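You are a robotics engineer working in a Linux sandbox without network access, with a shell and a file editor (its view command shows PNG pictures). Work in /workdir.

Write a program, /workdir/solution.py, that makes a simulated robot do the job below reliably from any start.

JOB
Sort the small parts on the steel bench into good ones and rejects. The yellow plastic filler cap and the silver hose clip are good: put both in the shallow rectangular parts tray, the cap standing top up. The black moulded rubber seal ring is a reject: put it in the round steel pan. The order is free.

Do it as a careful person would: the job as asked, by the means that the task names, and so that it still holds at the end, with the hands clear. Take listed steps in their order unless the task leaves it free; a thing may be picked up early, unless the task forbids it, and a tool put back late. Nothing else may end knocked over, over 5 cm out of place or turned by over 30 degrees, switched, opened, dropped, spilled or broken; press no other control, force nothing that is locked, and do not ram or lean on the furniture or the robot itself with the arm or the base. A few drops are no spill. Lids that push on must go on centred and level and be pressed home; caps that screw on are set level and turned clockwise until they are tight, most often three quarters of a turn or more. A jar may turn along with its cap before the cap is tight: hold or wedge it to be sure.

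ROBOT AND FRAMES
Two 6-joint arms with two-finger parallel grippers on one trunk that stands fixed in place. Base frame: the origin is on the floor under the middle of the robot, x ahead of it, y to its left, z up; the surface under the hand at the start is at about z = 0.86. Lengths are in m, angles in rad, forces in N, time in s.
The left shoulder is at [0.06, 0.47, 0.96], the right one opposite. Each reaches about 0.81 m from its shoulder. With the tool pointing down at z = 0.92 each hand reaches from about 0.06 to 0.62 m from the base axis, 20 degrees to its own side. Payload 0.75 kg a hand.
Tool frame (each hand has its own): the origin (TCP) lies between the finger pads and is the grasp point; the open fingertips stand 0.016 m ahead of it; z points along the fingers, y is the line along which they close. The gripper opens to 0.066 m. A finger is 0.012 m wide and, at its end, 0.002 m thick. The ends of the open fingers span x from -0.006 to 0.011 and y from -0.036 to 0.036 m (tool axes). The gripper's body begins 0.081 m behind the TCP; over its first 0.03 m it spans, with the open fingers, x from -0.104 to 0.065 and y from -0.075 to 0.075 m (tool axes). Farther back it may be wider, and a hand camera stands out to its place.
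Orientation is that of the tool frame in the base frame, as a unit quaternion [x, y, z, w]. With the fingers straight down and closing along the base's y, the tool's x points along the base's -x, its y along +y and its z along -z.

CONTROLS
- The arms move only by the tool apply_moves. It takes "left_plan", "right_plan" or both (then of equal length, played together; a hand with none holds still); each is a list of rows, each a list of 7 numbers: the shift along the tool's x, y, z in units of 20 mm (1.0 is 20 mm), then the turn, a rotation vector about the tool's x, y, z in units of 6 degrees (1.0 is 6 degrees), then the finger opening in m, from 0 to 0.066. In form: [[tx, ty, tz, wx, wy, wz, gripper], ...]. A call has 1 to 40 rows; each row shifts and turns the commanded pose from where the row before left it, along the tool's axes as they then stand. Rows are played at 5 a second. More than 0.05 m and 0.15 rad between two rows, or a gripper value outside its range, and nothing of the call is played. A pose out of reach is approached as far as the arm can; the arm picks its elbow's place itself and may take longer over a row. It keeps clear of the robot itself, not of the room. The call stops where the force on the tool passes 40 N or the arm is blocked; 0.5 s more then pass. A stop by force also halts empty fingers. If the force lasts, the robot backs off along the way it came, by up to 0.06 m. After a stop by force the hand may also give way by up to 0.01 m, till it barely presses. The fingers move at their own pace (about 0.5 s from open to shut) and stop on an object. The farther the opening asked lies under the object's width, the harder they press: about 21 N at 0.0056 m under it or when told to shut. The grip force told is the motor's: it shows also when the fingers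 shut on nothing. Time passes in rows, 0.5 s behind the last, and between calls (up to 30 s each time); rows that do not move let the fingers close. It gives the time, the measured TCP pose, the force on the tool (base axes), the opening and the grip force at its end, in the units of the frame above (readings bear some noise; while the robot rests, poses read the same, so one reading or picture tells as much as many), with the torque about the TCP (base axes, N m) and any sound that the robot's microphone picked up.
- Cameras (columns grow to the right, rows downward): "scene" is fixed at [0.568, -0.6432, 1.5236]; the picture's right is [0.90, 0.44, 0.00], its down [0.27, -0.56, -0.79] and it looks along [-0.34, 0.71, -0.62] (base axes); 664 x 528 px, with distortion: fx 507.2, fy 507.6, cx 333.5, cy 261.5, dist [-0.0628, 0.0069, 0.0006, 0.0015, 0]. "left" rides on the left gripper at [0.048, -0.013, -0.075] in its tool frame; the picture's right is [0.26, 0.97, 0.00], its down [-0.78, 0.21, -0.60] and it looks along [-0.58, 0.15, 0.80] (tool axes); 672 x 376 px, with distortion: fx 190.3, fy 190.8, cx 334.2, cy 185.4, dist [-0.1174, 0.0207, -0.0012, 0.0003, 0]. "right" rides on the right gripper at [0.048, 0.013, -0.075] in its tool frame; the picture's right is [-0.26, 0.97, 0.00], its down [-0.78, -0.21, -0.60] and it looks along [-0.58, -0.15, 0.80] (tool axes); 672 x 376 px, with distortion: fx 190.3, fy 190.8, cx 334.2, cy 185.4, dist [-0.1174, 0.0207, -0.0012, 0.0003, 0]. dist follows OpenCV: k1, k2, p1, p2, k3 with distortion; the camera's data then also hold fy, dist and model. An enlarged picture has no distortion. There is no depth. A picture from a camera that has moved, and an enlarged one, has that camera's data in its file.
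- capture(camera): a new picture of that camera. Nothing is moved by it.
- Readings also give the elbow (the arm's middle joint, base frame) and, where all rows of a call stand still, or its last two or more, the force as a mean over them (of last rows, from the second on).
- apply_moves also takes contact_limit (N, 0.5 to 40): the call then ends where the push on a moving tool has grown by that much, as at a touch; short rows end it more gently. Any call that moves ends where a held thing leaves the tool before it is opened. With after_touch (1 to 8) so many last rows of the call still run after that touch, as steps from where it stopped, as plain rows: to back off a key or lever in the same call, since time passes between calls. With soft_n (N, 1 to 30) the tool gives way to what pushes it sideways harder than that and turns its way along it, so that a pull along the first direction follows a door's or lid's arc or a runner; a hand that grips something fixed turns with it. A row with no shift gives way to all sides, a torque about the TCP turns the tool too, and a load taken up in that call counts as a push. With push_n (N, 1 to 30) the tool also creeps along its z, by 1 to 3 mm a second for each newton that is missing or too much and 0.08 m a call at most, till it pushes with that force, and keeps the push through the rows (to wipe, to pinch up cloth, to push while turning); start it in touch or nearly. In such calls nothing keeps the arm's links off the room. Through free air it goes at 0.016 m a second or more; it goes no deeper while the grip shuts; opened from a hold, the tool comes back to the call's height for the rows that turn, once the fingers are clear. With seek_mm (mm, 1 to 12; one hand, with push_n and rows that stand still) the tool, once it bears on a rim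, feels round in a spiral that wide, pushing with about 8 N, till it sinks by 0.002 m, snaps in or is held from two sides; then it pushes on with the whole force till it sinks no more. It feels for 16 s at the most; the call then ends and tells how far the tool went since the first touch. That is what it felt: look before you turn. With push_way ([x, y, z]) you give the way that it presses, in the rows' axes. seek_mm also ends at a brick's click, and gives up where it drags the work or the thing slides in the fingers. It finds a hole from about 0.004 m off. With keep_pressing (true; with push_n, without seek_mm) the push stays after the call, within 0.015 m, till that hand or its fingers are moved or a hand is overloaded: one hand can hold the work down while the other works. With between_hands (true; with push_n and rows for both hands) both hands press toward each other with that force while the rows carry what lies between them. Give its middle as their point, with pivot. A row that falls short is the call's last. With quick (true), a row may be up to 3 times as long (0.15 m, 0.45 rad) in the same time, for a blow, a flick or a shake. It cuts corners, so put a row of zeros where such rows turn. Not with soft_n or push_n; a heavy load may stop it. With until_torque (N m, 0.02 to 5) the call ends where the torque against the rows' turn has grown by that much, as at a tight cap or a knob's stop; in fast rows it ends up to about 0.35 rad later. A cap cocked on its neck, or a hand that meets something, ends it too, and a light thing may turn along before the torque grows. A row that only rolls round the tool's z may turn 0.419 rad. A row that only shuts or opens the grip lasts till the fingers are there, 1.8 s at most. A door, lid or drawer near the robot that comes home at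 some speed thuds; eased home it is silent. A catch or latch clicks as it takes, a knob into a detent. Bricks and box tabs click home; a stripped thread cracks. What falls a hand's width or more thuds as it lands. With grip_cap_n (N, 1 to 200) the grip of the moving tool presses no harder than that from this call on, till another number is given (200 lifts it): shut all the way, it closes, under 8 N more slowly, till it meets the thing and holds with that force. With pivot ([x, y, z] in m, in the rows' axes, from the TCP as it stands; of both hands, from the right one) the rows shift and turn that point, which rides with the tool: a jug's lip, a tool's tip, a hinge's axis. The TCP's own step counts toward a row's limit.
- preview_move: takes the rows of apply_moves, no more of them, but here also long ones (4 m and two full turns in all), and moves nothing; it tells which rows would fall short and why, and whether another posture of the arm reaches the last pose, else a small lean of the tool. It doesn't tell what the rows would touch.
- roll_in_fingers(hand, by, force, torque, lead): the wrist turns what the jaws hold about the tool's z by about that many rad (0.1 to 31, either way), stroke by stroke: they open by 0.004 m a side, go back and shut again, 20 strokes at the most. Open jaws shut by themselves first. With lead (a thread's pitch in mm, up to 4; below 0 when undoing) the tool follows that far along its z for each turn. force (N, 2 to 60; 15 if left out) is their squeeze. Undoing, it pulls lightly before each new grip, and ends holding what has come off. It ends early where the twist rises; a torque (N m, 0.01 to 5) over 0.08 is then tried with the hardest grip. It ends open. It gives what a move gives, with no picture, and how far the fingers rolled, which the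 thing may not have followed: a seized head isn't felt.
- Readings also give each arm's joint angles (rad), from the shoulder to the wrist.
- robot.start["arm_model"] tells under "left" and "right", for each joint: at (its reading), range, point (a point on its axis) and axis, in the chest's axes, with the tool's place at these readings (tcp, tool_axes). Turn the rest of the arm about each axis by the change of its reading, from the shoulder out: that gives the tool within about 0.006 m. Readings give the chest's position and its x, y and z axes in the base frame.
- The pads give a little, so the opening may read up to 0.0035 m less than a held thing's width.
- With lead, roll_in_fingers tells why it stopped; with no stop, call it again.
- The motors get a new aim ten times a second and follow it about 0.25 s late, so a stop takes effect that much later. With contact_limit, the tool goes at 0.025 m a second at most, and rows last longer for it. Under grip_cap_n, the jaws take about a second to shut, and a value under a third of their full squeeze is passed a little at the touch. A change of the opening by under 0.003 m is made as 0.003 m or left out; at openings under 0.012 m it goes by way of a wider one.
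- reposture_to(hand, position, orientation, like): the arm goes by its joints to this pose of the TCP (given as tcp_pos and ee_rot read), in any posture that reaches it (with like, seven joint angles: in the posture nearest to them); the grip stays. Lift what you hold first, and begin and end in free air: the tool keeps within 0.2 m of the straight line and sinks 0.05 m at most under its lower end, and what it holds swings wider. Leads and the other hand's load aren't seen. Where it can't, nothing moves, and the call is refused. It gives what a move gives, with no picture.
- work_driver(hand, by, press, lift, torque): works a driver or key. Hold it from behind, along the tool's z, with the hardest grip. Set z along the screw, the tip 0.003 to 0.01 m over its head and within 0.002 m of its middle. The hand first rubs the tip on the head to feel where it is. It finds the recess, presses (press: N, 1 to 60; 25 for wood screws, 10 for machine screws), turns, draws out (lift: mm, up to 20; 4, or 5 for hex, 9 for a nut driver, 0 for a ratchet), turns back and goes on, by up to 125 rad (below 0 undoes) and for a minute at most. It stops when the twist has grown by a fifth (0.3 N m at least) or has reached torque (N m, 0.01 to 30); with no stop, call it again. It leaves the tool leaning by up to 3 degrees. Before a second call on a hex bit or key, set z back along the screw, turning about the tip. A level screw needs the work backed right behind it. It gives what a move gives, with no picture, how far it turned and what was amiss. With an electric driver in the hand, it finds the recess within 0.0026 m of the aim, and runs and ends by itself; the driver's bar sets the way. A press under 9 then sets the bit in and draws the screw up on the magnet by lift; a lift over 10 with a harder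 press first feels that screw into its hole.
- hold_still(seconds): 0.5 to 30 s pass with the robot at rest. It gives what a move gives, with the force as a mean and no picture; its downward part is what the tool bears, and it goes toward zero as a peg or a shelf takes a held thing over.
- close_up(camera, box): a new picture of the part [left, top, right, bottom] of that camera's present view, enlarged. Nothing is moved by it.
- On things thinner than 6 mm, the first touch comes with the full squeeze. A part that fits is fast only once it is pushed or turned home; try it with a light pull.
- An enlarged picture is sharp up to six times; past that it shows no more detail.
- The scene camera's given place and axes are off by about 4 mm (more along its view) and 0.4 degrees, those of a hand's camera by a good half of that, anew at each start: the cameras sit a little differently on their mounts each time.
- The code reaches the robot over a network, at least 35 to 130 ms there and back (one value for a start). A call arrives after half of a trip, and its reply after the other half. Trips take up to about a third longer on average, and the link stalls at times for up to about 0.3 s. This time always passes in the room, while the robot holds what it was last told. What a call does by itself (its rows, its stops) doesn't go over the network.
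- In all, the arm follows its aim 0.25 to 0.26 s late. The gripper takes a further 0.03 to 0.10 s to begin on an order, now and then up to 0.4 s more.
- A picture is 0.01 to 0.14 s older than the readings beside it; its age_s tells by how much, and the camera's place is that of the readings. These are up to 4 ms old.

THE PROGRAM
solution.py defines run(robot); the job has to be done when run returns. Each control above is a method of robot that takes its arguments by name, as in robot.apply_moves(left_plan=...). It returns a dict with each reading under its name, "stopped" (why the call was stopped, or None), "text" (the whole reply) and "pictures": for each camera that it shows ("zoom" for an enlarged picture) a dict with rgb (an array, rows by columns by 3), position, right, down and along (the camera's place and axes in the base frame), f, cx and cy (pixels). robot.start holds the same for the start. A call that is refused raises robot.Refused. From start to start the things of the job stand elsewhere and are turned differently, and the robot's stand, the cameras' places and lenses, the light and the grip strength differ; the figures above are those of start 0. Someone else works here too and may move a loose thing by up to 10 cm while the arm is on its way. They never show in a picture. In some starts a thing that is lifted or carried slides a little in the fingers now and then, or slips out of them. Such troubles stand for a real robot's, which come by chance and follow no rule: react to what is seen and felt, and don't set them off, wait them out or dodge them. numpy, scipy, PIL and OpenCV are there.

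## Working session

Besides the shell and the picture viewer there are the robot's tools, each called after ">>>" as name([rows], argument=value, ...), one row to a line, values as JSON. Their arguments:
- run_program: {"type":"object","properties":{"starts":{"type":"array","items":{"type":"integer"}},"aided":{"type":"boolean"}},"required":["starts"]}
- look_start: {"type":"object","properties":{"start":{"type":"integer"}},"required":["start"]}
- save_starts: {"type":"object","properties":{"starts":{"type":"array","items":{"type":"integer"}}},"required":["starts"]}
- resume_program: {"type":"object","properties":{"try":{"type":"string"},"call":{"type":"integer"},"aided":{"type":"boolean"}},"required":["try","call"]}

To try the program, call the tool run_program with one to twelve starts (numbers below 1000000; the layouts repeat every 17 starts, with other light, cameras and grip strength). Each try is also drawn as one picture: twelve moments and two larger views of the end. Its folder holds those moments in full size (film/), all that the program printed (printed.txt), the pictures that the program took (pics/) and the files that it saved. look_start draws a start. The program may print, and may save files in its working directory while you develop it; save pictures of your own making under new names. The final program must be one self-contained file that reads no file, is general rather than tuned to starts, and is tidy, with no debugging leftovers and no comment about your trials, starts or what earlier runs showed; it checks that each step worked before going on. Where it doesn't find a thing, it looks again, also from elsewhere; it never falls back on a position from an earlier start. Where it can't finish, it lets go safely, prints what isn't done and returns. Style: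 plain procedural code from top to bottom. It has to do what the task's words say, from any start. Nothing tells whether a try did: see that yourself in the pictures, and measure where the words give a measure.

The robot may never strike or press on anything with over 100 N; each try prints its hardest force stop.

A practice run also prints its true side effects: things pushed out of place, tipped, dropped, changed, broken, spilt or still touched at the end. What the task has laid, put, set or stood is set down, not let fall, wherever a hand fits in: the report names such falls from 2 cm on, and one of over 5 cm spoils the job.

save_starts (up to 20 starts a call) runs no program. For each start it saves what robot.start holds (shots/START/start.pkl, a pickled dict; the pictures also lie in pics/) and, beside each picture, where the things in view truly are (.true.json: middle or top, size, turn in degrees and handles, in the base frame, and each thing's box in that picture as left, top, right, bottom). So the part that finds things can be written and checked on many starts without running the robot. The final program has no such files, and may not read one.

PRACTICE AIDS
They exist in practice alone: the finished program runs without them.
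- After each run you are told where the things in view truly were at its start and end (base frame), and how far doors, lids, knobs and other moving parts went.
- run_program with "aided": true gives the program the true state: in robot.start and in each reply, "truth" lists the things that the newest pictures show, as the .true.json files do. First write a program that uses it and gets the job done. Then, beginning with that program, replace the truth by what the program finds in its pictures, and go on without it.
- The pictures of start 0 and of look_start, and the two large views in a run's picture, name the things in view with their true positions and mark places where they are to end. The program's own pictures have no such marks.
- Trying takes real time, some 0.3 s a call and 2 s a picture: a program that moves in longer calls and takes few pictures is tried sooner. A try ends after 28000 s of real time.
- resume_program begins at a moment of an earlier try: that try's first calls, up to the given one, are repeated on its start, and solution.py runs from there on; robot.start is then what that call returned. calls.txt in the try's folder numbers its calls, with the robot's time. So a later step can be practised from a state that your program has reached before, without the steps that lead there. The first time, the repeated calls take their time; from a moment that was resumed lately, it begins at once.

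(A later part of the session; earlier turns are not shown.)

>>> run_program(starts=[528,529,530,531,532,533,534,535,536,537], aided=true)

```text
start 528: the program ran to its end; ended at 298 s after 231 calls; force stops 0; side effects: seal s3 was dropped, not set down; 72 mm oil seal was let fall 9 cm into its place; picture: runs/022_start528/film.png
truly, at the start (base frame, m): oil filler cap middle [0.38, 0.02, 0.873], turned -90.0 degrees; parts tray top [0.57, 0.02, 0.863], turned -90.0 degrees; 36 mm hose clip middle [0.412, -0.137, 0.866], turned -10.0 degrees; 72 mm oil seal middle [0.387, 0.108, 0.865], turned 177.0 degrees; drip pan middle [0.393, 0.297, 0.893], turned -74.0 degrees; sponge middle [0.57, -0.15, 0.876]; parts tray middle [0.57, 0.02, 0.875], turned -90.0 degrees; fitting bench bushes drawer middle [0.392, 0.11, 0.721], slid to 0.0 (shut 0.0, open 0.288); combination spanner middle [0.58, 0.359, 0.864], turned -96.0 degrees
truly, at the end (base frame, m): oil filler cap middle [0.573, 0.072, 0.876], turned -45.0 degrees; parts tray top [0.568, 0.022, 0.863], turned -90.0 degrees; 36 mm hose clip middle [0.596, -0.024, 0.869], turned 29.0 degrees; 72 mm oil seal middle [0.391, 0.271, 0.869], turned -177.0 degrees; drip pan middle [0.392, 0.297, 0.893], turned -75.0 degrees
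truly, parts that move: fitting bench bushes drawer slides from 0 (shut) to 288 (open) mm: 0 at the start, 0 to 0 on the way, 0 at the end; fitting bench springs drawer slides from 0 (shut) to 288 (open) mm: 0 at the start, 0 to 0 on the way, 0 at the end; valve spring retainer slides from 0 (shut) to 18 (open) mm: -0 at the start, -0 to -0 on the way, -0 at the end
Done: the cap and the clip are in the tray, the seal is in the pan.

start 529: the program ran to its end; ended at 299 s after 272 calls; force stops 0; side effects: none; picture: runs/022_start529/film.png
truly, at the start (base frame, m): oil filler cap middle [0.38, 0.12, 0.873], turned -90.0 degrees; parts tray top [0.57, 0.12, 0.863], turned -90.0 degrees; 36 mm hose clip middle [0.392, -0.059, 0.866], turned 108.0 degrees; 72 mm oil seal middle [0.332, 0.206, 0.865], turned -142.0 degrees; drip pan middle [0.409, 0.472, 0.893], turned -69.0 degrees; parts tray middle [0.57, 0.12, 0.875], turned -90.0 degrees; combination spanner middle [0.58, 0.459, 0.864], turned -96.0 degrees; fitting bench bushes drawer middle [0.392, 0.21, 0.721], slid to 0.0 (shut 0.0, open 0.288)
truly, at the end (base frame, m): oil filler cap middle [0.551, 0.176, 0.876], turned -26.0 degrees; parts tray top [0.57, 0.123, 0.863], turned -90.0 degrees; 36 mm hose clip middle [0.585, 0.11, 0.869], turned 90.0 degrees; 72 mm oil seal middle [0.415, 0.456, 0.869], turned -38.0 degrees; drip pan middle [0.404, 0.474, 0.893], turned -68.0 degrees; combination spanner middle [0.58, 0.459, 0.864], turned -96.0 degrees
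truly, parts that move: fitting bench bushes drawer slides from 0 (shut) to 288 (open) mm: 0 at the start, 0 to 0 on the way, 0 at the end; fitting bench springs drawer slides from 0 (shut) to 288 (open) mm: 0 at the start, 0 to 0 on the way, 0 at the end; valve spring retainer slides from 0 (shut) to 18 (open) mm: -0 at the start, -0 to -0 on the way, -0 at the end
Done: the cap and the clip are in the tray, the seal is in the pan.

start 530: the program ran to its end; ended at 344 s after 274 calls; force stops 0; side effects: none; picture: runs/022_start530/film.png
truly, at the start (base frame, m): oil filler cap middle [0.33, -0.18, 0.873], turned -90.0 degrees; parts tray top [0.52, -0.18, 0.863], turned -90.0 degrees; 36 mm hose clip middle [0.262, -0.186, 0.866], turned 66.0 degrees; 72 mm oil seal middle [0.296, -0.076, 0.865], turned -162.0 degrees; drip pan middle [0.342, 0.138, 0.893], turned -162.0 degrees; sponge middle [0.52, -0.35, 0.876]; parts tray middle [0.52, -0.18, 0.875], turned -90.0 degrees; combination spanner middle [0.53, 0.159, 0.864], turned -96.0 degrees; fitting bench bushes drawer middle [0.342, -0.09, 0.721], slid to 0.0 (shut 0.0, open 0.288); wrench socket middle [0.65, 0.08, 0.879], turned -90.0 degrees
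truly, at the end (base frame, m): oil filler cap middle [0.528, -0.226, 0.876], turned -165.0 degrees; parts tray top [0.521, -0.186, 0.863], turned -90.0 degrees; 36 mm hose clip middle [0.52, -0.14, 0.869], turned -16.0 degrees; 72 mm oil seal middle [0.361, 0.14, 0.869], turned -179.0 degrees; drip pan middle [0.34, 0.141, 0.893], turned -163.0 degrees; sponge middle [0.52, -0.35, 0.876]
truly, parts that move: fitting bench bushes drawer slides from 0 (shut) to 288 (open) mm: 0 at the start, 0 to 0 on the way, 0 at the end; fitting bench sockets drawer slides from 0 (shut) to 288 (open) mm: 0 at the start, 0 to 0 on the way, 0 at the end; valve spring retainer slides from 0 (shut) to 18 (open) mm: -0 at the start, -0 to -0 on the way, -0 at the end
Done: the cap and the clip are in the tray, the seal is in the pan.

start 531: the program ran to its end; ended at 255 s after 216 calls; force stops 0; side effects: seal s3 was dropped, not set down; 72 mm oil seal was let fall 8 cm into its place; picture: runs/022_start531/film.png
truly, at the start (base frame, m): oil filler cap middle [0.43, -0.03, 0.873], turned -90.0 degrees; parts tray top [0.62, -0.03, 0.863], turned -90.0 degrees; 36 mm hose clip middle [0.448, -0.162, 0.866], turned -158.0 degrees; 72 mm oil seal middle [0.401, 0.071, 0.865], turned -150.0 degrees; drip pan middle [0.45, 0.279, 0.893], turned 88.0 degrees; combination spanner middle [0.63, 0.309, 0.864], turned -96.0 degrees; sponge middle [0.62, -0.2, 0.876]; parts tray middle [0.62, -0.03, 0.875], turned -90.0 degrees
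truly, at the end (base frame, m): oil filler cap middle [0.644, -0.044, 0.876], turned -88.0 degrees; parts tray top [0.619, -0.031, 0.863], turned -90.0 degrees; 36 mm hose clip middle [0.604, -0.092, 0.869], turned -173.0 degrees; 72 mm oil seal middle [0.464, 0.262, 0.869], turned -163.0 degrees; drip pan middle [0.453, 0.283, 0.893], turned 91.0 degrees
truly, parts that move: fitting bench bushes drawer slides from 0 (shut) to 288 (open) mm: 0 at the start, 0 to 0 on the way, 0 at the end; fitting bench springs drawer slides from 0 (shut) to 288 (open) mm: 0 at the start, 0 to 0 on the way, 0 at the end; valve spring retainer slides from 0 (shut) to 18 (open) mm: -0 at the start, -0 to -0 on the way, -0 at the end; fitting bench sockets drawer slides from 0 (shut) to 288 (open) mm: 0 at the start, 0 to 0 on the way, 0 at the end
Done: the cap and the clip are in the tray, the seal is in the pan.

start 532: the program ran to its end; ended at 258 s after 227 calls; force stops 0; side effects: seal s3 was dropped, not set down; 72 mm oil seal was let fall 7 cm into its place; picture: runs/022_start532/film.png
truly, at the start (base frame, m): oil filler cap middle [0.38, 0.07, 0.873], turned -90.0 degrees; parts tray top [0.57, 0.07, 0.863], turned -90.0 degrees; 36 mm hose clip middle [0.36, -0.068, 0.866], turned 71.0 degrees; 72 mm oil seal middle [0.326, 0.199, 0.865], turned 97.0 degrees; drip pan middle [0.433, 0.476, 0.893], turned 111.0 degrees; combination spanner middle [0.58, 0.409, 0.864], turned -96.0 degrees
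truly, at the end (base frame, m): oil filler cap middle [0.559, 0.115, 0.876], turned -44.0 degrees; parts tray top [0.567, 0.066, 0.863], turned -90.0 degrees; 36 mm hose clip middle [0.596, 0.057, 0.869], turned 121.0 degrees; 72 mm oil seal middle [0.437, 0.457, 0.869], turned 118.0 degrees; drip pan middle [0.431, 0.478, 0.893], turned 112.0 degrees; combination spanner middle [0.58, 0.409, 0.864], turned -96.0 degrees
truly, parts that move: fitting bench bushes drawer slides from 0 (shut) to 288 (open) mm: 0 at the start, 0 to 0 on the way, 0 at the end; fitting bench springs drawer slides from 0 (shut) to 288 (open) mm: 0 at the start, 0 to 0 on the way, 0 at the end; valve spring retainer slides from 0 (shut) to 18 (open) mm: -0 at the start, -0 to -0 on the way, -0 at the end
Done: the cap and the clip are in the tray, the seal is in the pan.

start 533: the program ran to its end; ended at 441 s after 337 calls; force stops 0; side effects: clip s17 was dropped, not set down; 36 mm hose clip was let fall 5 cm into its place; picture: runs/022_start533/film.png
truly, at the start (base frame, m): oil filler cap middle [0.33, -0.18, 0.873], turned -90.0 degrees; parts tray top [0.52, -0.18, 0.863], turned -90.0 degrees; 36 mm hose clip middle [0.389, -0.314, 0.866], turned 156.0 degrees; 72 mm oil seal middle [0.353, -0.073, 0.865], turned 61.0 degrees; drip pan middle [0.34, 0.214, 0.893], turned -58.0 degrees; sponge middle [0.52, -0.35, 0.876]; parts tray middle [0.52, -0.18, 0.875], turned -90.0 degrees; combination spanner middle [0.53, 0.159, 0.864], turned -96.0 degrees; fitting bench bushes drawer middle [0.342, -0.09, 0.721], slid to 0.0 (shut 0.0, open 0.288); wrench socket middle [0.65, 0.08, 0.879], turned -90.0 degrees
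truly, at the end (base frame, m): oil filler cap middle [0.519, -0.218, 0.876], turned -143.0 degrees; parts tray top [0.52, -0.179, 0.863], turned -90.0 degrees; 36 mm hose clip middle [0.518, -0.124, 0.869], turned 95.0 degrees; 72 mm oil seal middle [0.342, 0.195, 0.869], turned 62.0 degrees; drip pan middle [0.34, 0.214, 0.893], turned -58.0 degrees; sponge middle [0.52, -0.35, 0.876]
truly, parts that move: fitting bench bushes drawer slides from 0 (shut) to 288 (open) mm: 0 at the start, 0 to 0 on the way, 0 at the end; fitting bench sockets drawer slides from 0 (shut) to 288 (open) mm: 0 at the start, 0 to 0 on the way, 0 at the end; valve spring retainer slides from 0 (shut) to 18 (open) mm: -0 at the start, -0 to -0 on the way, -0 at the end
Done: the cap and the clip are in the tray, the seal is in the pan.

start 534: the program ran to its end; ended at 762 s after 744 calls; force stops 0; side effects: clip s17 was dropped, not set down; 36 mm hose clip was let fall 8 cm into its place; picture: runs/022_start534/film.png
truly, at the start (base frame, m): oil filler cap middle [0.43, -0.03, 0.873], turned -90.0 degrees; parts tray top [0.62, -0.03, 0.863], turned -90.0 degrees; 36 mm hose clip middle [0.469, -0.19, 0.866], turned 28.0 degrees; 72 mm oil seal middle [0.428, 0.082, 0.865], turned -126.0 degrees; drip pan middle [0.464, 0.28, 0.893], turned -90.0 degrees; fitting bench bushes drawer middle [0.442, 0.06, 0.721], slid to 0.0 (shut 0.0, open 0.288); parts tray middle [0.62, -0.03, 0.875], turned -90.0 degrees; sponge middle [0.62, -0.2, 0.876]
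truly, at the end (base frame, m): oil filler cap middle [0.422, 0.008, 0.873], turned -34.0 degrees; parts tray top [0.62, -0.03, 0.863], turned -90.0 degrees; 36 mm hose clip middle [0.611, -0.093, 0.869], turned 8.0 degrees; 72 mm oil seal middle [0.455, 0.256, 0.869], turned -103.0 degrees; drip pan middle [0.459, 0.278, 0.893], turned -89.0 degrees
truly, parts that move: fitting bench bushes drawer slides from 0 (shut) to 288 (open) mm: 0 at the start, 0 to 0 on the way, 0 at the end; fitting bench springs drawer slides from 0 (shut) to 288 (open) mm: 0 at the start, 0 to 0 on the way, 0 at the end; valve spring retainer slides from 0 (shut) to 18 (open) mm: -0 at the start, -0 to -0 on the way, -0 at the end; fitting bench sockets drawer slides from 0 (shut) to 288 (open) mm: 0 at the start, 0 to 0 on the way, 0 at the end
Not done: the cap is not set down in the tray.
Not done: the clip is not set down in the tray.

start 535: the program ran to its end; ended at 231 s after 212 calls; force stops 1, the hardest at 40 N; side effects: none; picture: runs/022_start535/film.png
truly, at the start (base frame, m): oil filler cap middle [0.43, -0.08, 0.873], turned -90.0 degrees; parts tray top [0.62, -0.08, 0.863], turned -90.0 degrees; 36 mm hose clip middle [0.349, -0.125, 0.866], turned -111.0 degrees; 72 mm oil seal middle [0.397, 0.023, 0.865], turned 97.0 degrees; drip pan middle [0.449, 0.231, 0.893], turned 36.0 degrees; sponge middle [0.62, -0.25, 0.876]; parts tray middle [0.62, -0.08, 0.875], turned -90.0 degrees; fitting bench bushes drawer middle [0.442, 0.01, 0.721], slid to 0.0 (shut 0.0, open 0.288)
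truly, at the end (base frame, m): oil filler cap middle [0.64, -0.091, 0.876], turned -101.0 degrees; parts tray top [0.621, -0.084, 0.863], turned -90.0 degrees; 36 mm hose clip middle [0.602, -0.141, 0.869], turned -175.0 degrees; 72 mm oil seal middle [0.464, 0.231, 0.869], turned 93.0 degrees; drip pan middle [0.446, 0.23, 0.893], turned 36.0 degrees
truly, parts that move: fitting bench bushes drawer slides from 0 (shut) to 288 (open) mm: 0 at the start, 0 to 0 on the way, 0 at the end; fitting bench sockets drawer slides from 0 (shut) to 288 (open) mm: 0 at the start, 0 to 0 on the way, 0 at the end; fitting bench springs drawer slides from 0 (shut) to 288 (open) mm: 0 at the start, 0 to 0 on the way, 0 at the end; valve spring retainer slides from 0 (shut) to 18 (open) mm: -0 at the start, -0 to -0 on the way, -0 at the end
Done: the cap and the clip are in the tray, the seal is in the pan.

start 536: the program ran to its end; ended at 227 s after 211 calls; force stops 0; side effects: oil filler cap was let fall 4 cm into its place; picture: runs/022_start536/film.png
truly, at the start (base frame, m): oil filler cap middle [0.33, -0.08, 0.873], turned -90.0 degrees; parts tray top [0.52, -0.08, 0.863], turned -90.0 degrees; 36 mm hose clip middle [0.4, -0.271, 0.866], turned -158.0 degrees; 72 mm oil seal middle [0.35, 0.049, 0.865], turned 36.0 degrees; drip pan middle [0.4, 0.277, 0.893], turned -7.0 degrees; sponge middle [0.52, -0.25, 0.876]; parts tray middle [0.52, -0.08, 0.875], turned -90.0 degrees; combination spanner middle [0.53, 0.259, 0.864], turned -96.0 degrees; fitting bench bushes drawer middle [0.342, 0.01, 0.721], slid to 0.0 (shut 0.0, open 0.288)
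truly, at the end (base frame, m): oil filler cap middle [0.517, -0.146, 0.876], turned -85.0 degrees; parts tray top [0.518, -0.081, 0.863], turned -90.0 degrees; 36 mm hose clip middle [0.523, -0.069, 0.869], turned -139.0 degrees; 72 mm oil seal middle [0.406, 0.264, 0.869], turned 79.0 degrees; drip pan middle [0.401, 0.279, 0.893], turned -7.0 degrees; 62 mm ball bearing middle [0.59, 0.4, 0.869], turned -90.0 degrees
truly, parts that move: fitting bench bushes drawer slides from 0 (shut) to 288 (open) mm: 0 at the start, 0 to 0 on the way, 0 at the end; fitting bench sockets drawer slides from 0 (shut) to 288 (open) mm: 0 at the start, 0 to 0 on the way, 0 at the end; fitting bench springs drawer slides from 0 (shut) to 288 (open) mm: 0 at the start, 0 to 0 on the way, 0 at the end; valve spring retainer slides from 0 (shut) to 18 (open) mm: -0 at the start, -0 to -0 on the way, -0 at the end
Done: the cap and the clip are in the tray, the seal is in the pan.

start 537: the program ran to its end; ended at 574 s after 412 calls; force stops 0; side effects: clip s17 was dropped, not set down; 36 mm hose clip was let fall 8 cm into its place; picture: runs/022_start537/film.png
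truly, at the start (base frame, m): oil filler cap middle [0.38, 0.07, 0.873], turned -90.0 degrees; parts tray top [0.57, 0.07, 0.863], turned -90.0 degrees; 36 mm hose clip middle [0.416, -0.062, 0.866], turned 83.0 degrees; 72 mm oil seal middle [0.428, 0.161, 0.865], turned 168.0 degrees; drip pan middle [0.429, 0.465, 0.893], turned -33.0 degrees; combination spanner middle [0.58, 0.409, 0.864], turned -96.0 degrees; parts tray middle [0.57, 0.07, 0.875], turned -90.0 degrees; fitting bench bushes drawer middle [0.392, 0.16, 0.721], slid to 0.0 (shut 0.0, open 0.288); wrench socket middle [0.7, 0.33, 0.879], turned -90.0 degrees
truly, at the end (base frame, m): oil filler cap middle [0.555, 0.116, 0.876], turned -149.0 degrees; parts tray top [0.571, 0.069, 0.863], turned -90.0 degrees; 36 mm hose clip middle [0.582, 0.05, 0.869], turned 134.0 degrees; 72 mm oil seal middle [0.428, 0.477, 0.869], turned -139.0 degrees; drip pan middle [0.429, 0.461, 0.893], turned -33.0 degrees; combination spanner middle [0.58, 0.409, 0.864], turned -96.0 degrees
truly, parts that move: fitting bench bushes drawer slides from 0 (shut) to 288 (open) mm: 0 at the start, 0 to 0 on the way, 0 at the end; fitting bench springs drawer slides from 0 (shut) to 288 (open) mm: 0 at the start, 0 to 0 on the way, 0 at the end; valve spring retainer slides from 0 (shut) to 18 (open) mm: -0 at the start, -0 to -0 on the way, -0 at the end
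Done: the cap and the clip are in the tray, the seal is in the pan.
```

```bash
cd /workdir; cp dev/safe2.py solution.py; python dev/rep.py 022 | sed -E 's/(ex-?0\.[0-9]+ ){6,}/ex.. /g; s/RIB [^]]*\][^]]*\]//g' | cut -c1-190
```

```text
022_start528 
    @5.8 seal->pan l0 c0.9 .90 .67 T-3.1 G8.3 SLIP at=[0.4109, 0.3081, 0.9783] FFalse ex0.93 
  @74.2 FOUND seal [390,286]y0t0 true [([0.397,0.282,0.869],0)] s.55 
    @74.2 seal->pan l0 c1.8 .94 .74 T-2.6 G11.7 SLIP at=[0.4005, 0.313, 0.9743] FFalse ex0.93 
  @132.2 FOUND seal [387,286]y0t0 true [([0.394,0.281,0.869],0)] s.56 
    @132.2 cap->tray l30 c2.4 .95 .94 T-1.2 G45.4 s.86 S-1.1,45.4 .81 ex0.93 
  @207.5 FOUND seal [387,286]y-0t0 true [([0.394,0.281,0.869],0)] s.56 
    @207.5 seal->pan l0 c2.6 .89 .67 T-2.6 G11.4 s.82 S-2.9,11.2 .94 
    @247.5 clip->tray r35 c3.3 .92 .67 T1.8 G32.3 s.59 S5.0,32.3 .90
022_start529 
    @3.5 cap->tray l10 c0.6 .95 .04 N 
    @22.9 cap->tray l10 c0.6 .94 .94 T8.1 G46.5 s.74 S10.4,46.5 .91 
    @64.8 seal->pan l0 c0.9 .81 .71 T16.3 N 
    @86.6 seal->pan l0 c1.0 .77 .74 T5.2 G11.9 SLIP at=[0.3029, 0.1897, 0.9628] FFalse ex0.91 
  @146.7 FOUND seal [338,212]y-0t0 true [([0.322,0.196,0.865],0)] s.97(-18,-23,0) 
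    @146.7 seal->pan l0 c1.0 .86 .68 T16.0 N 
    @164.6 clip->tray l25 c1.5 .86 .83 T7.1 G32.3 SLIP at=[0.3902, -0.0611, 0.9225] FFalse 
    @199.8 clip->tray l30 c1.9 .88 .86 T6.4 G35.0 s.78 S-2.9,35.0 .70 
    @252.2 seal->pan l0 c1.1 .89(8,19,-1) .78 T7.1 G8.3 s.72 S11.2,8.3 .94
022_start530 
    @5.9 cap->tray r0 c0.0 .97 .00 N 
    @29.0 cap->tray r0 c0.0 .97 .96 T-1.6 G45.6 SLIP at=[0.3393, -0.2448, 0.9359] FFalse ex0.95 
  @95.0 FOUND cap [342,-246]y0t0 true [([0.334,-0.245,0.873],0)] s.97 
    @95.0 clip->tray r0 c0.0 .91 .93 T-0.9 G32.4 SLIP at=[0.3664, -0.1964, 0.9474] FFalse ex0.87 
  @159.9 FOUND cap [342,-250]y0t0 true [([0.334,-0.246,0.873],0)] s.96 
    @159.9 cap->tray r0 c0.6 .96 .90 T-2.5 G46.8 s.76 S-2.6,46.8 .95 
    @206.5 clip->tray r10 c1.0 .95 .95 T-0.3 G35.1 s.77 S0.7,34.7 .92 
    @256.1 seal->pan l10 c1.7 .78 .71 T5.0 G10.5 [LOST t281.5 +6s z0.968] FFalse 
    @289.6 seal->pan l10 c1.6 .84 .71 T5.6 G8.6 s.83 S6.9,8.6 .90
022_start531 
    @5.7 seal->pan l5 c0.9 .72 .69 T6.1 G8.4 s.63 SLIP at=[0.4724, 0.2805, 0.9573] S83.1,0.0 FFalse ex0.78 
  @73.4 FOUND seal [457,246]y0t0 true [([0.457,0.25,0.869],0)] s.56 
    @73.4 seal->pan l0 c0.9 .81 .76 T6.3 G11.1 SLIP at=[0.4756, 0.2796, 0.9677] FFalse ex0.83 
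  @128.7 FOUND seal [462,250]y0t0 true [([0.462,0.254,0.869],0)] s.59 
    @128.7 seal->pan l0 c1.2 .94 .72 T6.1 G8.4 s.66 S6.3,8.4 .90 
    @164.9 clip->tray r30 c3.2 .88 .89 T2.8 G32.3 s.81 S4.0,32.3 .89 
    @207.0 cap->tray r45 c5.2 .94 .93 T1.8 G46.8 s.75 S0.6,46.6 .55
022_start532 
    @3.3 seal->pan l0 c0.9 .86 .76 T-0.8 G9.5 s.67 SLIP at=[0.4406, 0.4811, 0.9539] S71.8,0.0 FFalse ex0.92 
  @71.1 FOUND seal [436,444]y-0t0 true [([0.436,0.454,0.869],0)] s.60 
    @71.1 seal->pan l0 c0.9 .81 .80 T-1.5 G11.8 SLIP at=[0.4485, 0.4774, 0.9725] FFalse ex0.85 
  @125.7 FOUND seal [437,443]y-0t0 true [([0.437,0.454,0.869],0)] s.54 
    @125.7 seal->pan l0 c1.2 .79 .72 T-1.3 G11.5 s.63 S-1.5,11.5 .90 
    @161.7 cap->tray l20 c1.4 .95 .95 T1.4 G45.9 s.74 S-0.7,45.9 .88 
    @206.6 clip->tray l35 c3.1 .89 .88 T0.7 G32.7 s.75 S-1.6,32.7 .66
022_start533 
    @5.6 cap->tray r0 c0.0 .98 .97 T3.0 G46.3 [LOST t31.1 +5s z0.945] FFalse 
    @39.5 cap->tray r0 c0.2 .96 .96 T2.5 G45.6 s.69 S2.8,45.6 .91 
    @82.8 clip->tray r10 c0.5 .91 .91 T3.0 G32.6 SLIP at=[0.5169, -0.1321, 0.9465] FFalse 
    @113.6 clip->tray r20 c2.2 .92 .89 T4.7 G35.3 [LOST t135.0 +3s z0.922] FFalse ex0.92 
  @172.4 FOUND clip [515,-154]y-156t0 true [([0.518,-0.159,0.869],0)] s.88 
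    @172.4 clip->tray r5 c2.1 .92 .90 T4.5 G34.6 [LOST t190.3 +4s z0.933] FFalse 
    @197.7 seal->pan l15 c2.3 .62 .75 T-3.2 G12.0 SLIP at=[0.3419, 0.169, 0.9768] FFalse ex0.29 ex0.55 ex0.25 ex0.87 
  @355.4 FOUND seal [362,146]y0t0 true [([0.361,0.153,0.93],0)] s.97 
    @355.4 seal->pan l0 c1.8 .96 .81 T-0.8 G8.4 s.81 S2.0,8.4 .94 
    @392.4 clip->tray r15 c2.9 .96 .94 T2.9 G41.8 s.78 S-2.3,41.8 .95
022_start534 
    @6.3 seal->pan l5 c0.9 .75 .71 T0.4 G11.7 s.73 S0.1,11.4 .91 
    @52.7 clip->tray r30 c3.3 .91(15,1,-3) .91 T-1.0 G32.6 SLIP at=[0.6091, -0.0926, 0.9353] FFalse 
    @89.9 cap->bench r15 c0.3 .95 .95 T-1.4 G46.0 SLIP at=[0.4172, -0.0049, 0.9102] FFalse 
    @127.4 cap->bench l20 c0.5 .96 .96 T2.0 G45.5 S4.9,45.5 
    @165.9 cap->bench l20 c0.5 .96 .95 T2.4 G45.3 S5.0,45.3 
    @206.0 cap->bench l20 c0.5 .95 .95 T2.1 G45.5 S4.9,45.5 
    @248.3 cap->bench l20 c0.5 .95 .96 T2.4 G45.8 S4.8,45.8 
    @289.4 cap->bench l20 c0.5 .96 .95 T2.0 G46.2 S4.8,46.2 
    @332.1 cap->bench l20 c0.5 .95 .96 T2.3 G46.6 S4.6,46.6 
    @373.9 cap->bench l20 c0.5 .96 .94 T2.1 G46.6 S4.8,46.6 
    @416.9 cap->bench l20 c0.5 .96 .95 T2.2 G46.2 S5.0,46.2 
    @457.4 cap->bench l20 c0.5 .96 .96 T1.9 G45.5 S4.9,45.5 
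    @500.6 cap->bench l20 c0.5 .96 .96 T2.1 G45.3 S5.0,45.3 
    @542.7 cap->bench l20 c0.5 .96 .95 T2.3 G45.5 S4.8,45.5 
    @585.6 cap->bench l20 c0.5 .96 .96 T2.2 G45.8 S4.7,45.8 
    @626.6 cap->bench l20 c0.5 .96 .96 T1.8 G46.2 S4.7,46.2 
    @669.7 cap->bench l20 c0.5 .96 .96 T2.0 G46.6 S4.8,46.6 
    @713.2 cap->bench l20 c0.5 .96 .95 T1.9 G46.9 S5.0,46.9
022_start535 
    @6.0 seal->pan l5 c1.0 .80 .71 T-1.9 G12.2 SLIP at=[0.4026, 0.0465, 0.9767] FFalse 
    @36.3 seal->pan l10 c1.2 .77 .71 T-2.9 G9.2 SLIP at=[0.4125, 0.035, 0.9788] FFalse ex0.89 
  @98.1 FOUND seal [381,11]y-0t0 true [([0.394,0.018,0.865],0)] s.95 
    @98.1 seal->pan l5 c1.2 .83 .75 T1.0 G12.2 s.78 S-0.3,11.8 .87 
    @138.6 clip->tray r25 c2.4 .92 .92 T1.1 G32.6 s.77 S3.0,32.6 .90 
    @179.7 cap->tray r35 c3.4 .89 .94 T-1.4 G46.6 s.72 S-1.9,46.6 [STOP t219.9 +21s z0.951] .59
022_start536 
    @6.0 clip->tray r10 c0.3 .89 .91 T-0.2 G32.3 SLIP at=[0.4026, -0.2713, 0.9358] FFalse 
    @37.2 cap->tray r5 c0.3 .96 .96 T0.5 G45.6 s.82 SLIP at=[0.5033, -0.1379, 0.912] S28.8,0.0 FFalse 
    @78.0 cap->tray r10 c0.7 .97 .95 T-0.8 G46.4 s.78 S4.4,46.4 .80 
    @124.9 seal->pan l0 c0.9 .75 .68 T-3.8 G8.4 s.57 s.57 S-4.0,8.4 .98 
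    @179.1 clip->tray r20 c1.6 .91 .90 T1.5 G35.0 s.77 S2.3,35.0 .93
022_start537 
    @3.6 seal->pan l0 c0.9 .65(10,-21,1) N 
    @19.6 seal->pan l0 c0.9 .85 .72 T3.8 G8.6 s.79 S3.4,8.6 .90 
    @66.7 cap->tray l20 c1.8 .95 .96 T1.5 G46.0 SLIP at=[0.5265, 0.0998, 0.9627] FFalse ex0.00 ex0.00 ex0.00 ex0.81 
  @205.1 FOUND cap [366,183]y-102t140 true [([0.364,0.198,0.874],152)] s.36(5,15,0) 
    @205.1 cap->bench l0+49 c15.2 .00(-7,24,-8) N ex0.89 
  @252.3 FOUND cap [367,185]y-109t154 true [([0.364,0.198,0.874],152)] s.63(-8,30,0) 
    @252.3 cap->bench l-10+64 c16.5 .00(5,-31,5) N ex0.89 
  @300.2 FOUND cap [367,186]y-121t135 true [([0.364,0.198,0.874],152)] s.49 
    @300.2 clip->tray l35 c2.9 .87 .85 T0.7 G32.4 SLIP at=[0.588, 0.0379, 0.9757] FFalse ex0.87 
  @367.4 FOUND cap [367,186]y-104t152 true [([0.364,0.198,0.874],152)] s.60(-8,29,0) ex0.75 
  @390.2 FOUND clip [573,17]y129t0 true [([0.562,0.036,0.869],0)] s.65(-10,28,0) 
    @390.2 clip->tray l35 c5.1 .56 .74 T-1.0 G32.8 s.75 S-1.0,32.8 .60 ex0.86 
  @462.4 FOUND cap [367,186]y-121t134 true [([0.364,0.198,0.874],152)] s.47(-7,15,0) 
    @462.4 cap->bench l-35+88 c7.9 .94(-14,15,-15) .98 T0.7 G46.8 short S-2.9,46.4 
    @507.2 cap->tray l15 c1.0 .90(13,-26,18) N 
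    @524.2 cap->tray l20 c2.0 .95 .95 T3.4 G46.4 s.74 S5.3,46.0 .93
```

```bash
cd /workdir; cmp solution.py dev/safe2.py && echo same; wc -l solution.py dev/p*.py; cat dev/clean.sh; cat dev/mk.sh; cat dev/p5_job.py
```

```text
same
   984 solution.py
   192 dev/p1_head.py
   329 dev/p2_see.py
   171 dev/p3_plan.py
   105 dev/p4_move.py
   202 dev/p5_job.py
    80 dev/part_move.py
   161 dev/part_plan.py
   169 dev/part_see.py
  2393 total
cd /workdir/dev
cat p1_head.py p2_see.py p3_plan.py p4_move.py p5_job.py | grep -v '^ *trace(' > ../solution.py
python -m py_compile ../solution.py && rm -rf ../__pycache__; grep -c 'trace' ../solution.py; wc -l ../solution.py
cd /workdir/dev
cat p1_head.py p2_see.py p3_plan.py p4_move.py p5_job.py > core.py
(cat core.py truthlib.py; echo 'def trace(*a,**k):pass') > M.py
cat core.py truthlib.py devtail.py $1 > ../solution.py


# ---------------------------------------------------------------- the job

def search_by_hand(robot, now, name, things, last):
    """Looks for a thing from three sides at one place after another, the nearest to its last place first."""
    places = [np.array([x, y, BENCH]) for x in (0.25, 0.38, 0.51) for y in np.arange(-0.39, 0.53, 0.13)]
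    if name in GOAL and "tray" in things:
        places += [things["tray"][:3] + along * heading(things["tray"][3]) for along in (-0.06, 0.06)]
    places.sort(key=lambda place: np.linalg.norm(place - last))
    places[:0] = [last] + [things["pan"][:3]] * (name == "seal" and "pan" in things)
    hand, best, best_proof = None, None, SEARCH_PROOF if name in GOAL else LEAST_PROOF[name]
    for count, place in enumerate(places):
        nearer = "left" if place[1] > 0 else "right"
        if hand not in (None, nearer):
            park(robot, now, hand)
        hand = nearer
        pictures = []
        for back, aside in ((0.0, 0.04), (0.05, 0.0), (0.0, -0.04)):
            move(robot, now, hand, aimed_at(hand, place, back, aside), FULL_GAP, 0.02, 0.035)
            pictures.append(enlarge(robot, hand, capture(robot, hand), name, place, 0.1))
        thing, proof = examine(pictures, name, place, 0.075)
        if proof > best_proof and not on_other_part(name, thing, things):
            best, best_proof = np.array([*thing[:2], thing[2] if perched(thing) else BENCH, *thing[3:]]), proof
        if best is not None and best_proof > 0.7 - 0.03 * count:
            break
    park(robot, now, hand)
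    return best


def survey(robot, now, earlier, set_down, failed, lost):
    """Where the things are now. What the scene camera leaves in doubt is looked at with a hand's camera."""
    for hand in SHOULDER:
        park(robot, now, hand)
    overview = capture(robot, "scene")
    things, sure = {}, set()
    for name in EDGES:
        windows = [BENCH_FRONT if name in GOAL else WHOLE_BENCH]
        if name in GOAL and "tray" in things:
            inside = things["tray"][:3] + [0, 0, FLOOR_THICKNESS], (0.12, 0.12)
            windows.insert(0 if name in set_down and GOAL[name] == "tray" else 1, inside)
        match = next(filter(None, (find(robot, overview, name, *window, things) for window in windows)), None)
        if match and (match["proof"] > SURE_PROOF or name not in set_down):
            things[name] = read_off(name, [match])
            clear = match["proof"] > SURE_PROOF and not things[name][4]
            if name not in GOAL or clear and (name in set_down or setbacks(name, failed) % 3 != 2):
                sure.add(name)
        elif name in set_down or name in earlier and name not in GOAL:
            things[name] = earlier[name]
            if name not in GOAL or set_down[name] and lies_in(things, name, GOAL[name]):
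                sure.add(name)
    for name in ("pan", "tray", *GOAL):
        if name not in sure and name not in lost and setbacks(name, failed) < TRIES_A_PART:
            last = things.get(name, earlier.get(name, BENCH_FRONT[0]))
            thing = search_by_hand(robot, now, name, things, np.array([*last[:2], BENCH]))
            trace("found", name=name, thing=thing)
            if thing is None:
                lost.add(name)
            else:
                things[name] = scene_place(robot, overview, name, thing)
    for name in GOAL:
        if lies_in(things, name, "tray") or lies_in(things, name, "pan"):
            things[name][2] = BENCH + FLOOR_THICKNESS
    return things


def holds(now, job):
    least, most = HELD_GAP[job["name"]]
    return least < gap_of(now, job["hand"]) < most


def pick_up(robot, now, job, things, bias):
    """Homes in on the part with the hand's camera and grips it; false if it isn't there or isn't held."""
    name, hand, gap, tilt = job["name"], job["hand"], job["gap"], job["tilt"]
    expected = shifted(things, bias[hand])[name]
    walled = any(lies_in(things, name, vessel) for vessel in GOAL.values())
    if not move(robot, now, hand, drawn_back(stance_for(job, expected, job["yaw"]), VIEW_HEIGHT), gap, 0.012, 0.03):
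        return False
    part = look(robot, hand, name, expected, 0.02 if walled else 0.035, walled)
    if part is None:
        bias[hand] = np.zeros(3)
        return False
    bias[hand] = part[:3] - things[name][:3]
    stance = stance_for(job, part, job["yaw"])
    if np.linalg.norm(part[:2] - expected[:2]) > 0.022 or np.linalg.norm(within_reach(hand, stance) - stance) > 0.003:
        return False
    hover = (drawn_back if tilt else raised)(stance, HEIGHT[name] + 0.012 + lift(name, tilt) / 2)
    if not move(robot, now, hand, hover, gap, 0.007, 0.02):
        return False
    part = look(robot, hand, name, part, 0.012, walled)
    if part is None:
        return False
    bias[hand] = part[:3] - things[name][:3]
    above = lower(robot, now, hand, stance_for(job, part, job["yaw"]), gap, not (tilt or perched(things[name])))
    trace("touch", above=above)
    if above > WALL_HEIGHT[name] - 0.002:
        return False
    set_gap(robot, now, hand, 0.0)
    trace("grip", gap=gap_of(now, hand))
    return holds(now, job)


def carry(robot, now, job, stance, things):
    """Lifts the part and brings it over the stance; false if it didn't get there."""
    hand, start = job["hand"], stance_of(now, job["hand"])
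    start[2] = stance[2]
    above = raised(stance, carry_height(job, start, stance, things))
    rise(robot, now, hand, above[2], 0.0)
    return holds(now, job) and move(robot, now, hand, above, 0.0, 0.02, 0.02) and holds(now, job)


def carry_to_goal(robot, now, job, things, bias):
    seen = shifted(things, bias[job["hand"]])
    place = best_place(job, seen)
    return place if place and carry(robot, now, job, place[1], seen) else None


def bring_over(robot, now, job, things, bias):
    """Carries the part over its goal and follows that if it has been moved; gives the spot and stance, or None."""
    goal = job["goal"]
    place = carry_to_goal(robot, now, job, things, bias)
    moved = new_place(robot, goal, things[goal]) if place and goal != "bench" else None
    if moved is None:
        return place
    load = {name: things[name] for name in GOAL if lies_in(things, name, goal)}
    things.update(shifted(load, [*(moved - things[goal])[:2], 0]), **{goal: moved})
    return carry_to_goal(robot, now, job, things, bias)


def let_go(robot, now, hand):
    gap = min(gap_of(now, hand) + 0.014, FULL_GAP)
    set_gap(robot, now, hand, gap)
    rise(robot, now, hand, BENCH + 0.016 + VIEW_HEIGHT, gap)


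def put_down(robot, now, job, things, bias):
    """Sets the held part down in its goal and gives the spot; where that fails, it goes back where it lay."""
    hand = job["hand"]
    origin = stance_of(now, hand)
    place = bring_over(robot, now, job, things, bias)
    if place:
        above = lower(robot, now, hand, place[1], 0.0)
        trace("set", above=above, gap=gap_of(now, hand))
        if above < (0.03 if job["goal"] == "bench" else 0.016) and holds(now, job):
            let_go(robot, now, hand)
            move(robot, now, hand, drawn_back(place[1], VIEW_HEIGHT), FULL_GAP, 0.015)
            return place[0]
    trace("failed", held=holds(now, job))
    if not holds(now, job):
        things[job["name"]][:2] = (origin[:2] + stance_of(now, hand)[:2]) / 2
    elif carry(robot, now, job, origin, shifted(things, bias[hand])):
        lower(robot, now, hand, origin, 0.0)
    let_go(robot, now, hand)
    return None


def sort_parts(robot, now, todo):
    """Moves one part after another and keeps the list of those that are still to be done up to date."""
    bias = {hand: np.zeros(3) for hand in SHOULDER}
    things, set_down, failed, lost, bench = {}, {}, [], set(), None
    for remaining in range(ROUNDS, -1, -1):
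        things = survey(robot, now, things, set_down, failed, lost)
        trace("survey", things=things)
        todo[:] = [name for name in GOAL if name not in set_down or not lies_in(things, name, GOAL[name]) or things[name][4]]
        if bench is None and things:
            bench = bench_spots(things)
        job = next_job(todo, things, bench, bias, failed) if remaining else None
        if job is None:
            return
        trace("job", job=job)
        name, hand = job["name"], job["hand"]
        set_down.pop(name, None)
        if pick_up(robot, now, job, things, bias):
            spot = put_down(robot, now, job, things, bias)
        else:
            trace("nopick")
            let_go(robot, now, hand)
            spot = None
        if spot is None:
            failed.append(job)
            continue
        expected = np.array([*spot, 0.0, 0.0])
        part = look(robot, hand, name, expected, 0.025) if job["goal"] != "bench" else None
        things[name] = (expected if part is None else part) - [*bias[hand], 0, 0]
        set_down[name] = part is not None


def run(robot):
    now, todo = dict(robot.start), list(GOAL)
    try:
        sort_parts(robot, now, todo)
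    except robot.Refused as refusal:
        print(f"Stopping, as the robot refused a call: {refusal}")
        for hand in SHOULDER:
            stance = stance_of(now, hand)
            if 0.003 < gap_of(now, hand) < 0.052:
                lower(robot, now, hand, raised(stance, BENCH + 0.016 - stance[2]), 0.0)
            let_go(robot, now, hand)
    for name in todo:
        print(f"Not done: the {name} is not set down in the {GOAL[name]}.")
    if not todo:
        print("Done: the cap and the clip are in the tray, the seal is in the pan.")
```

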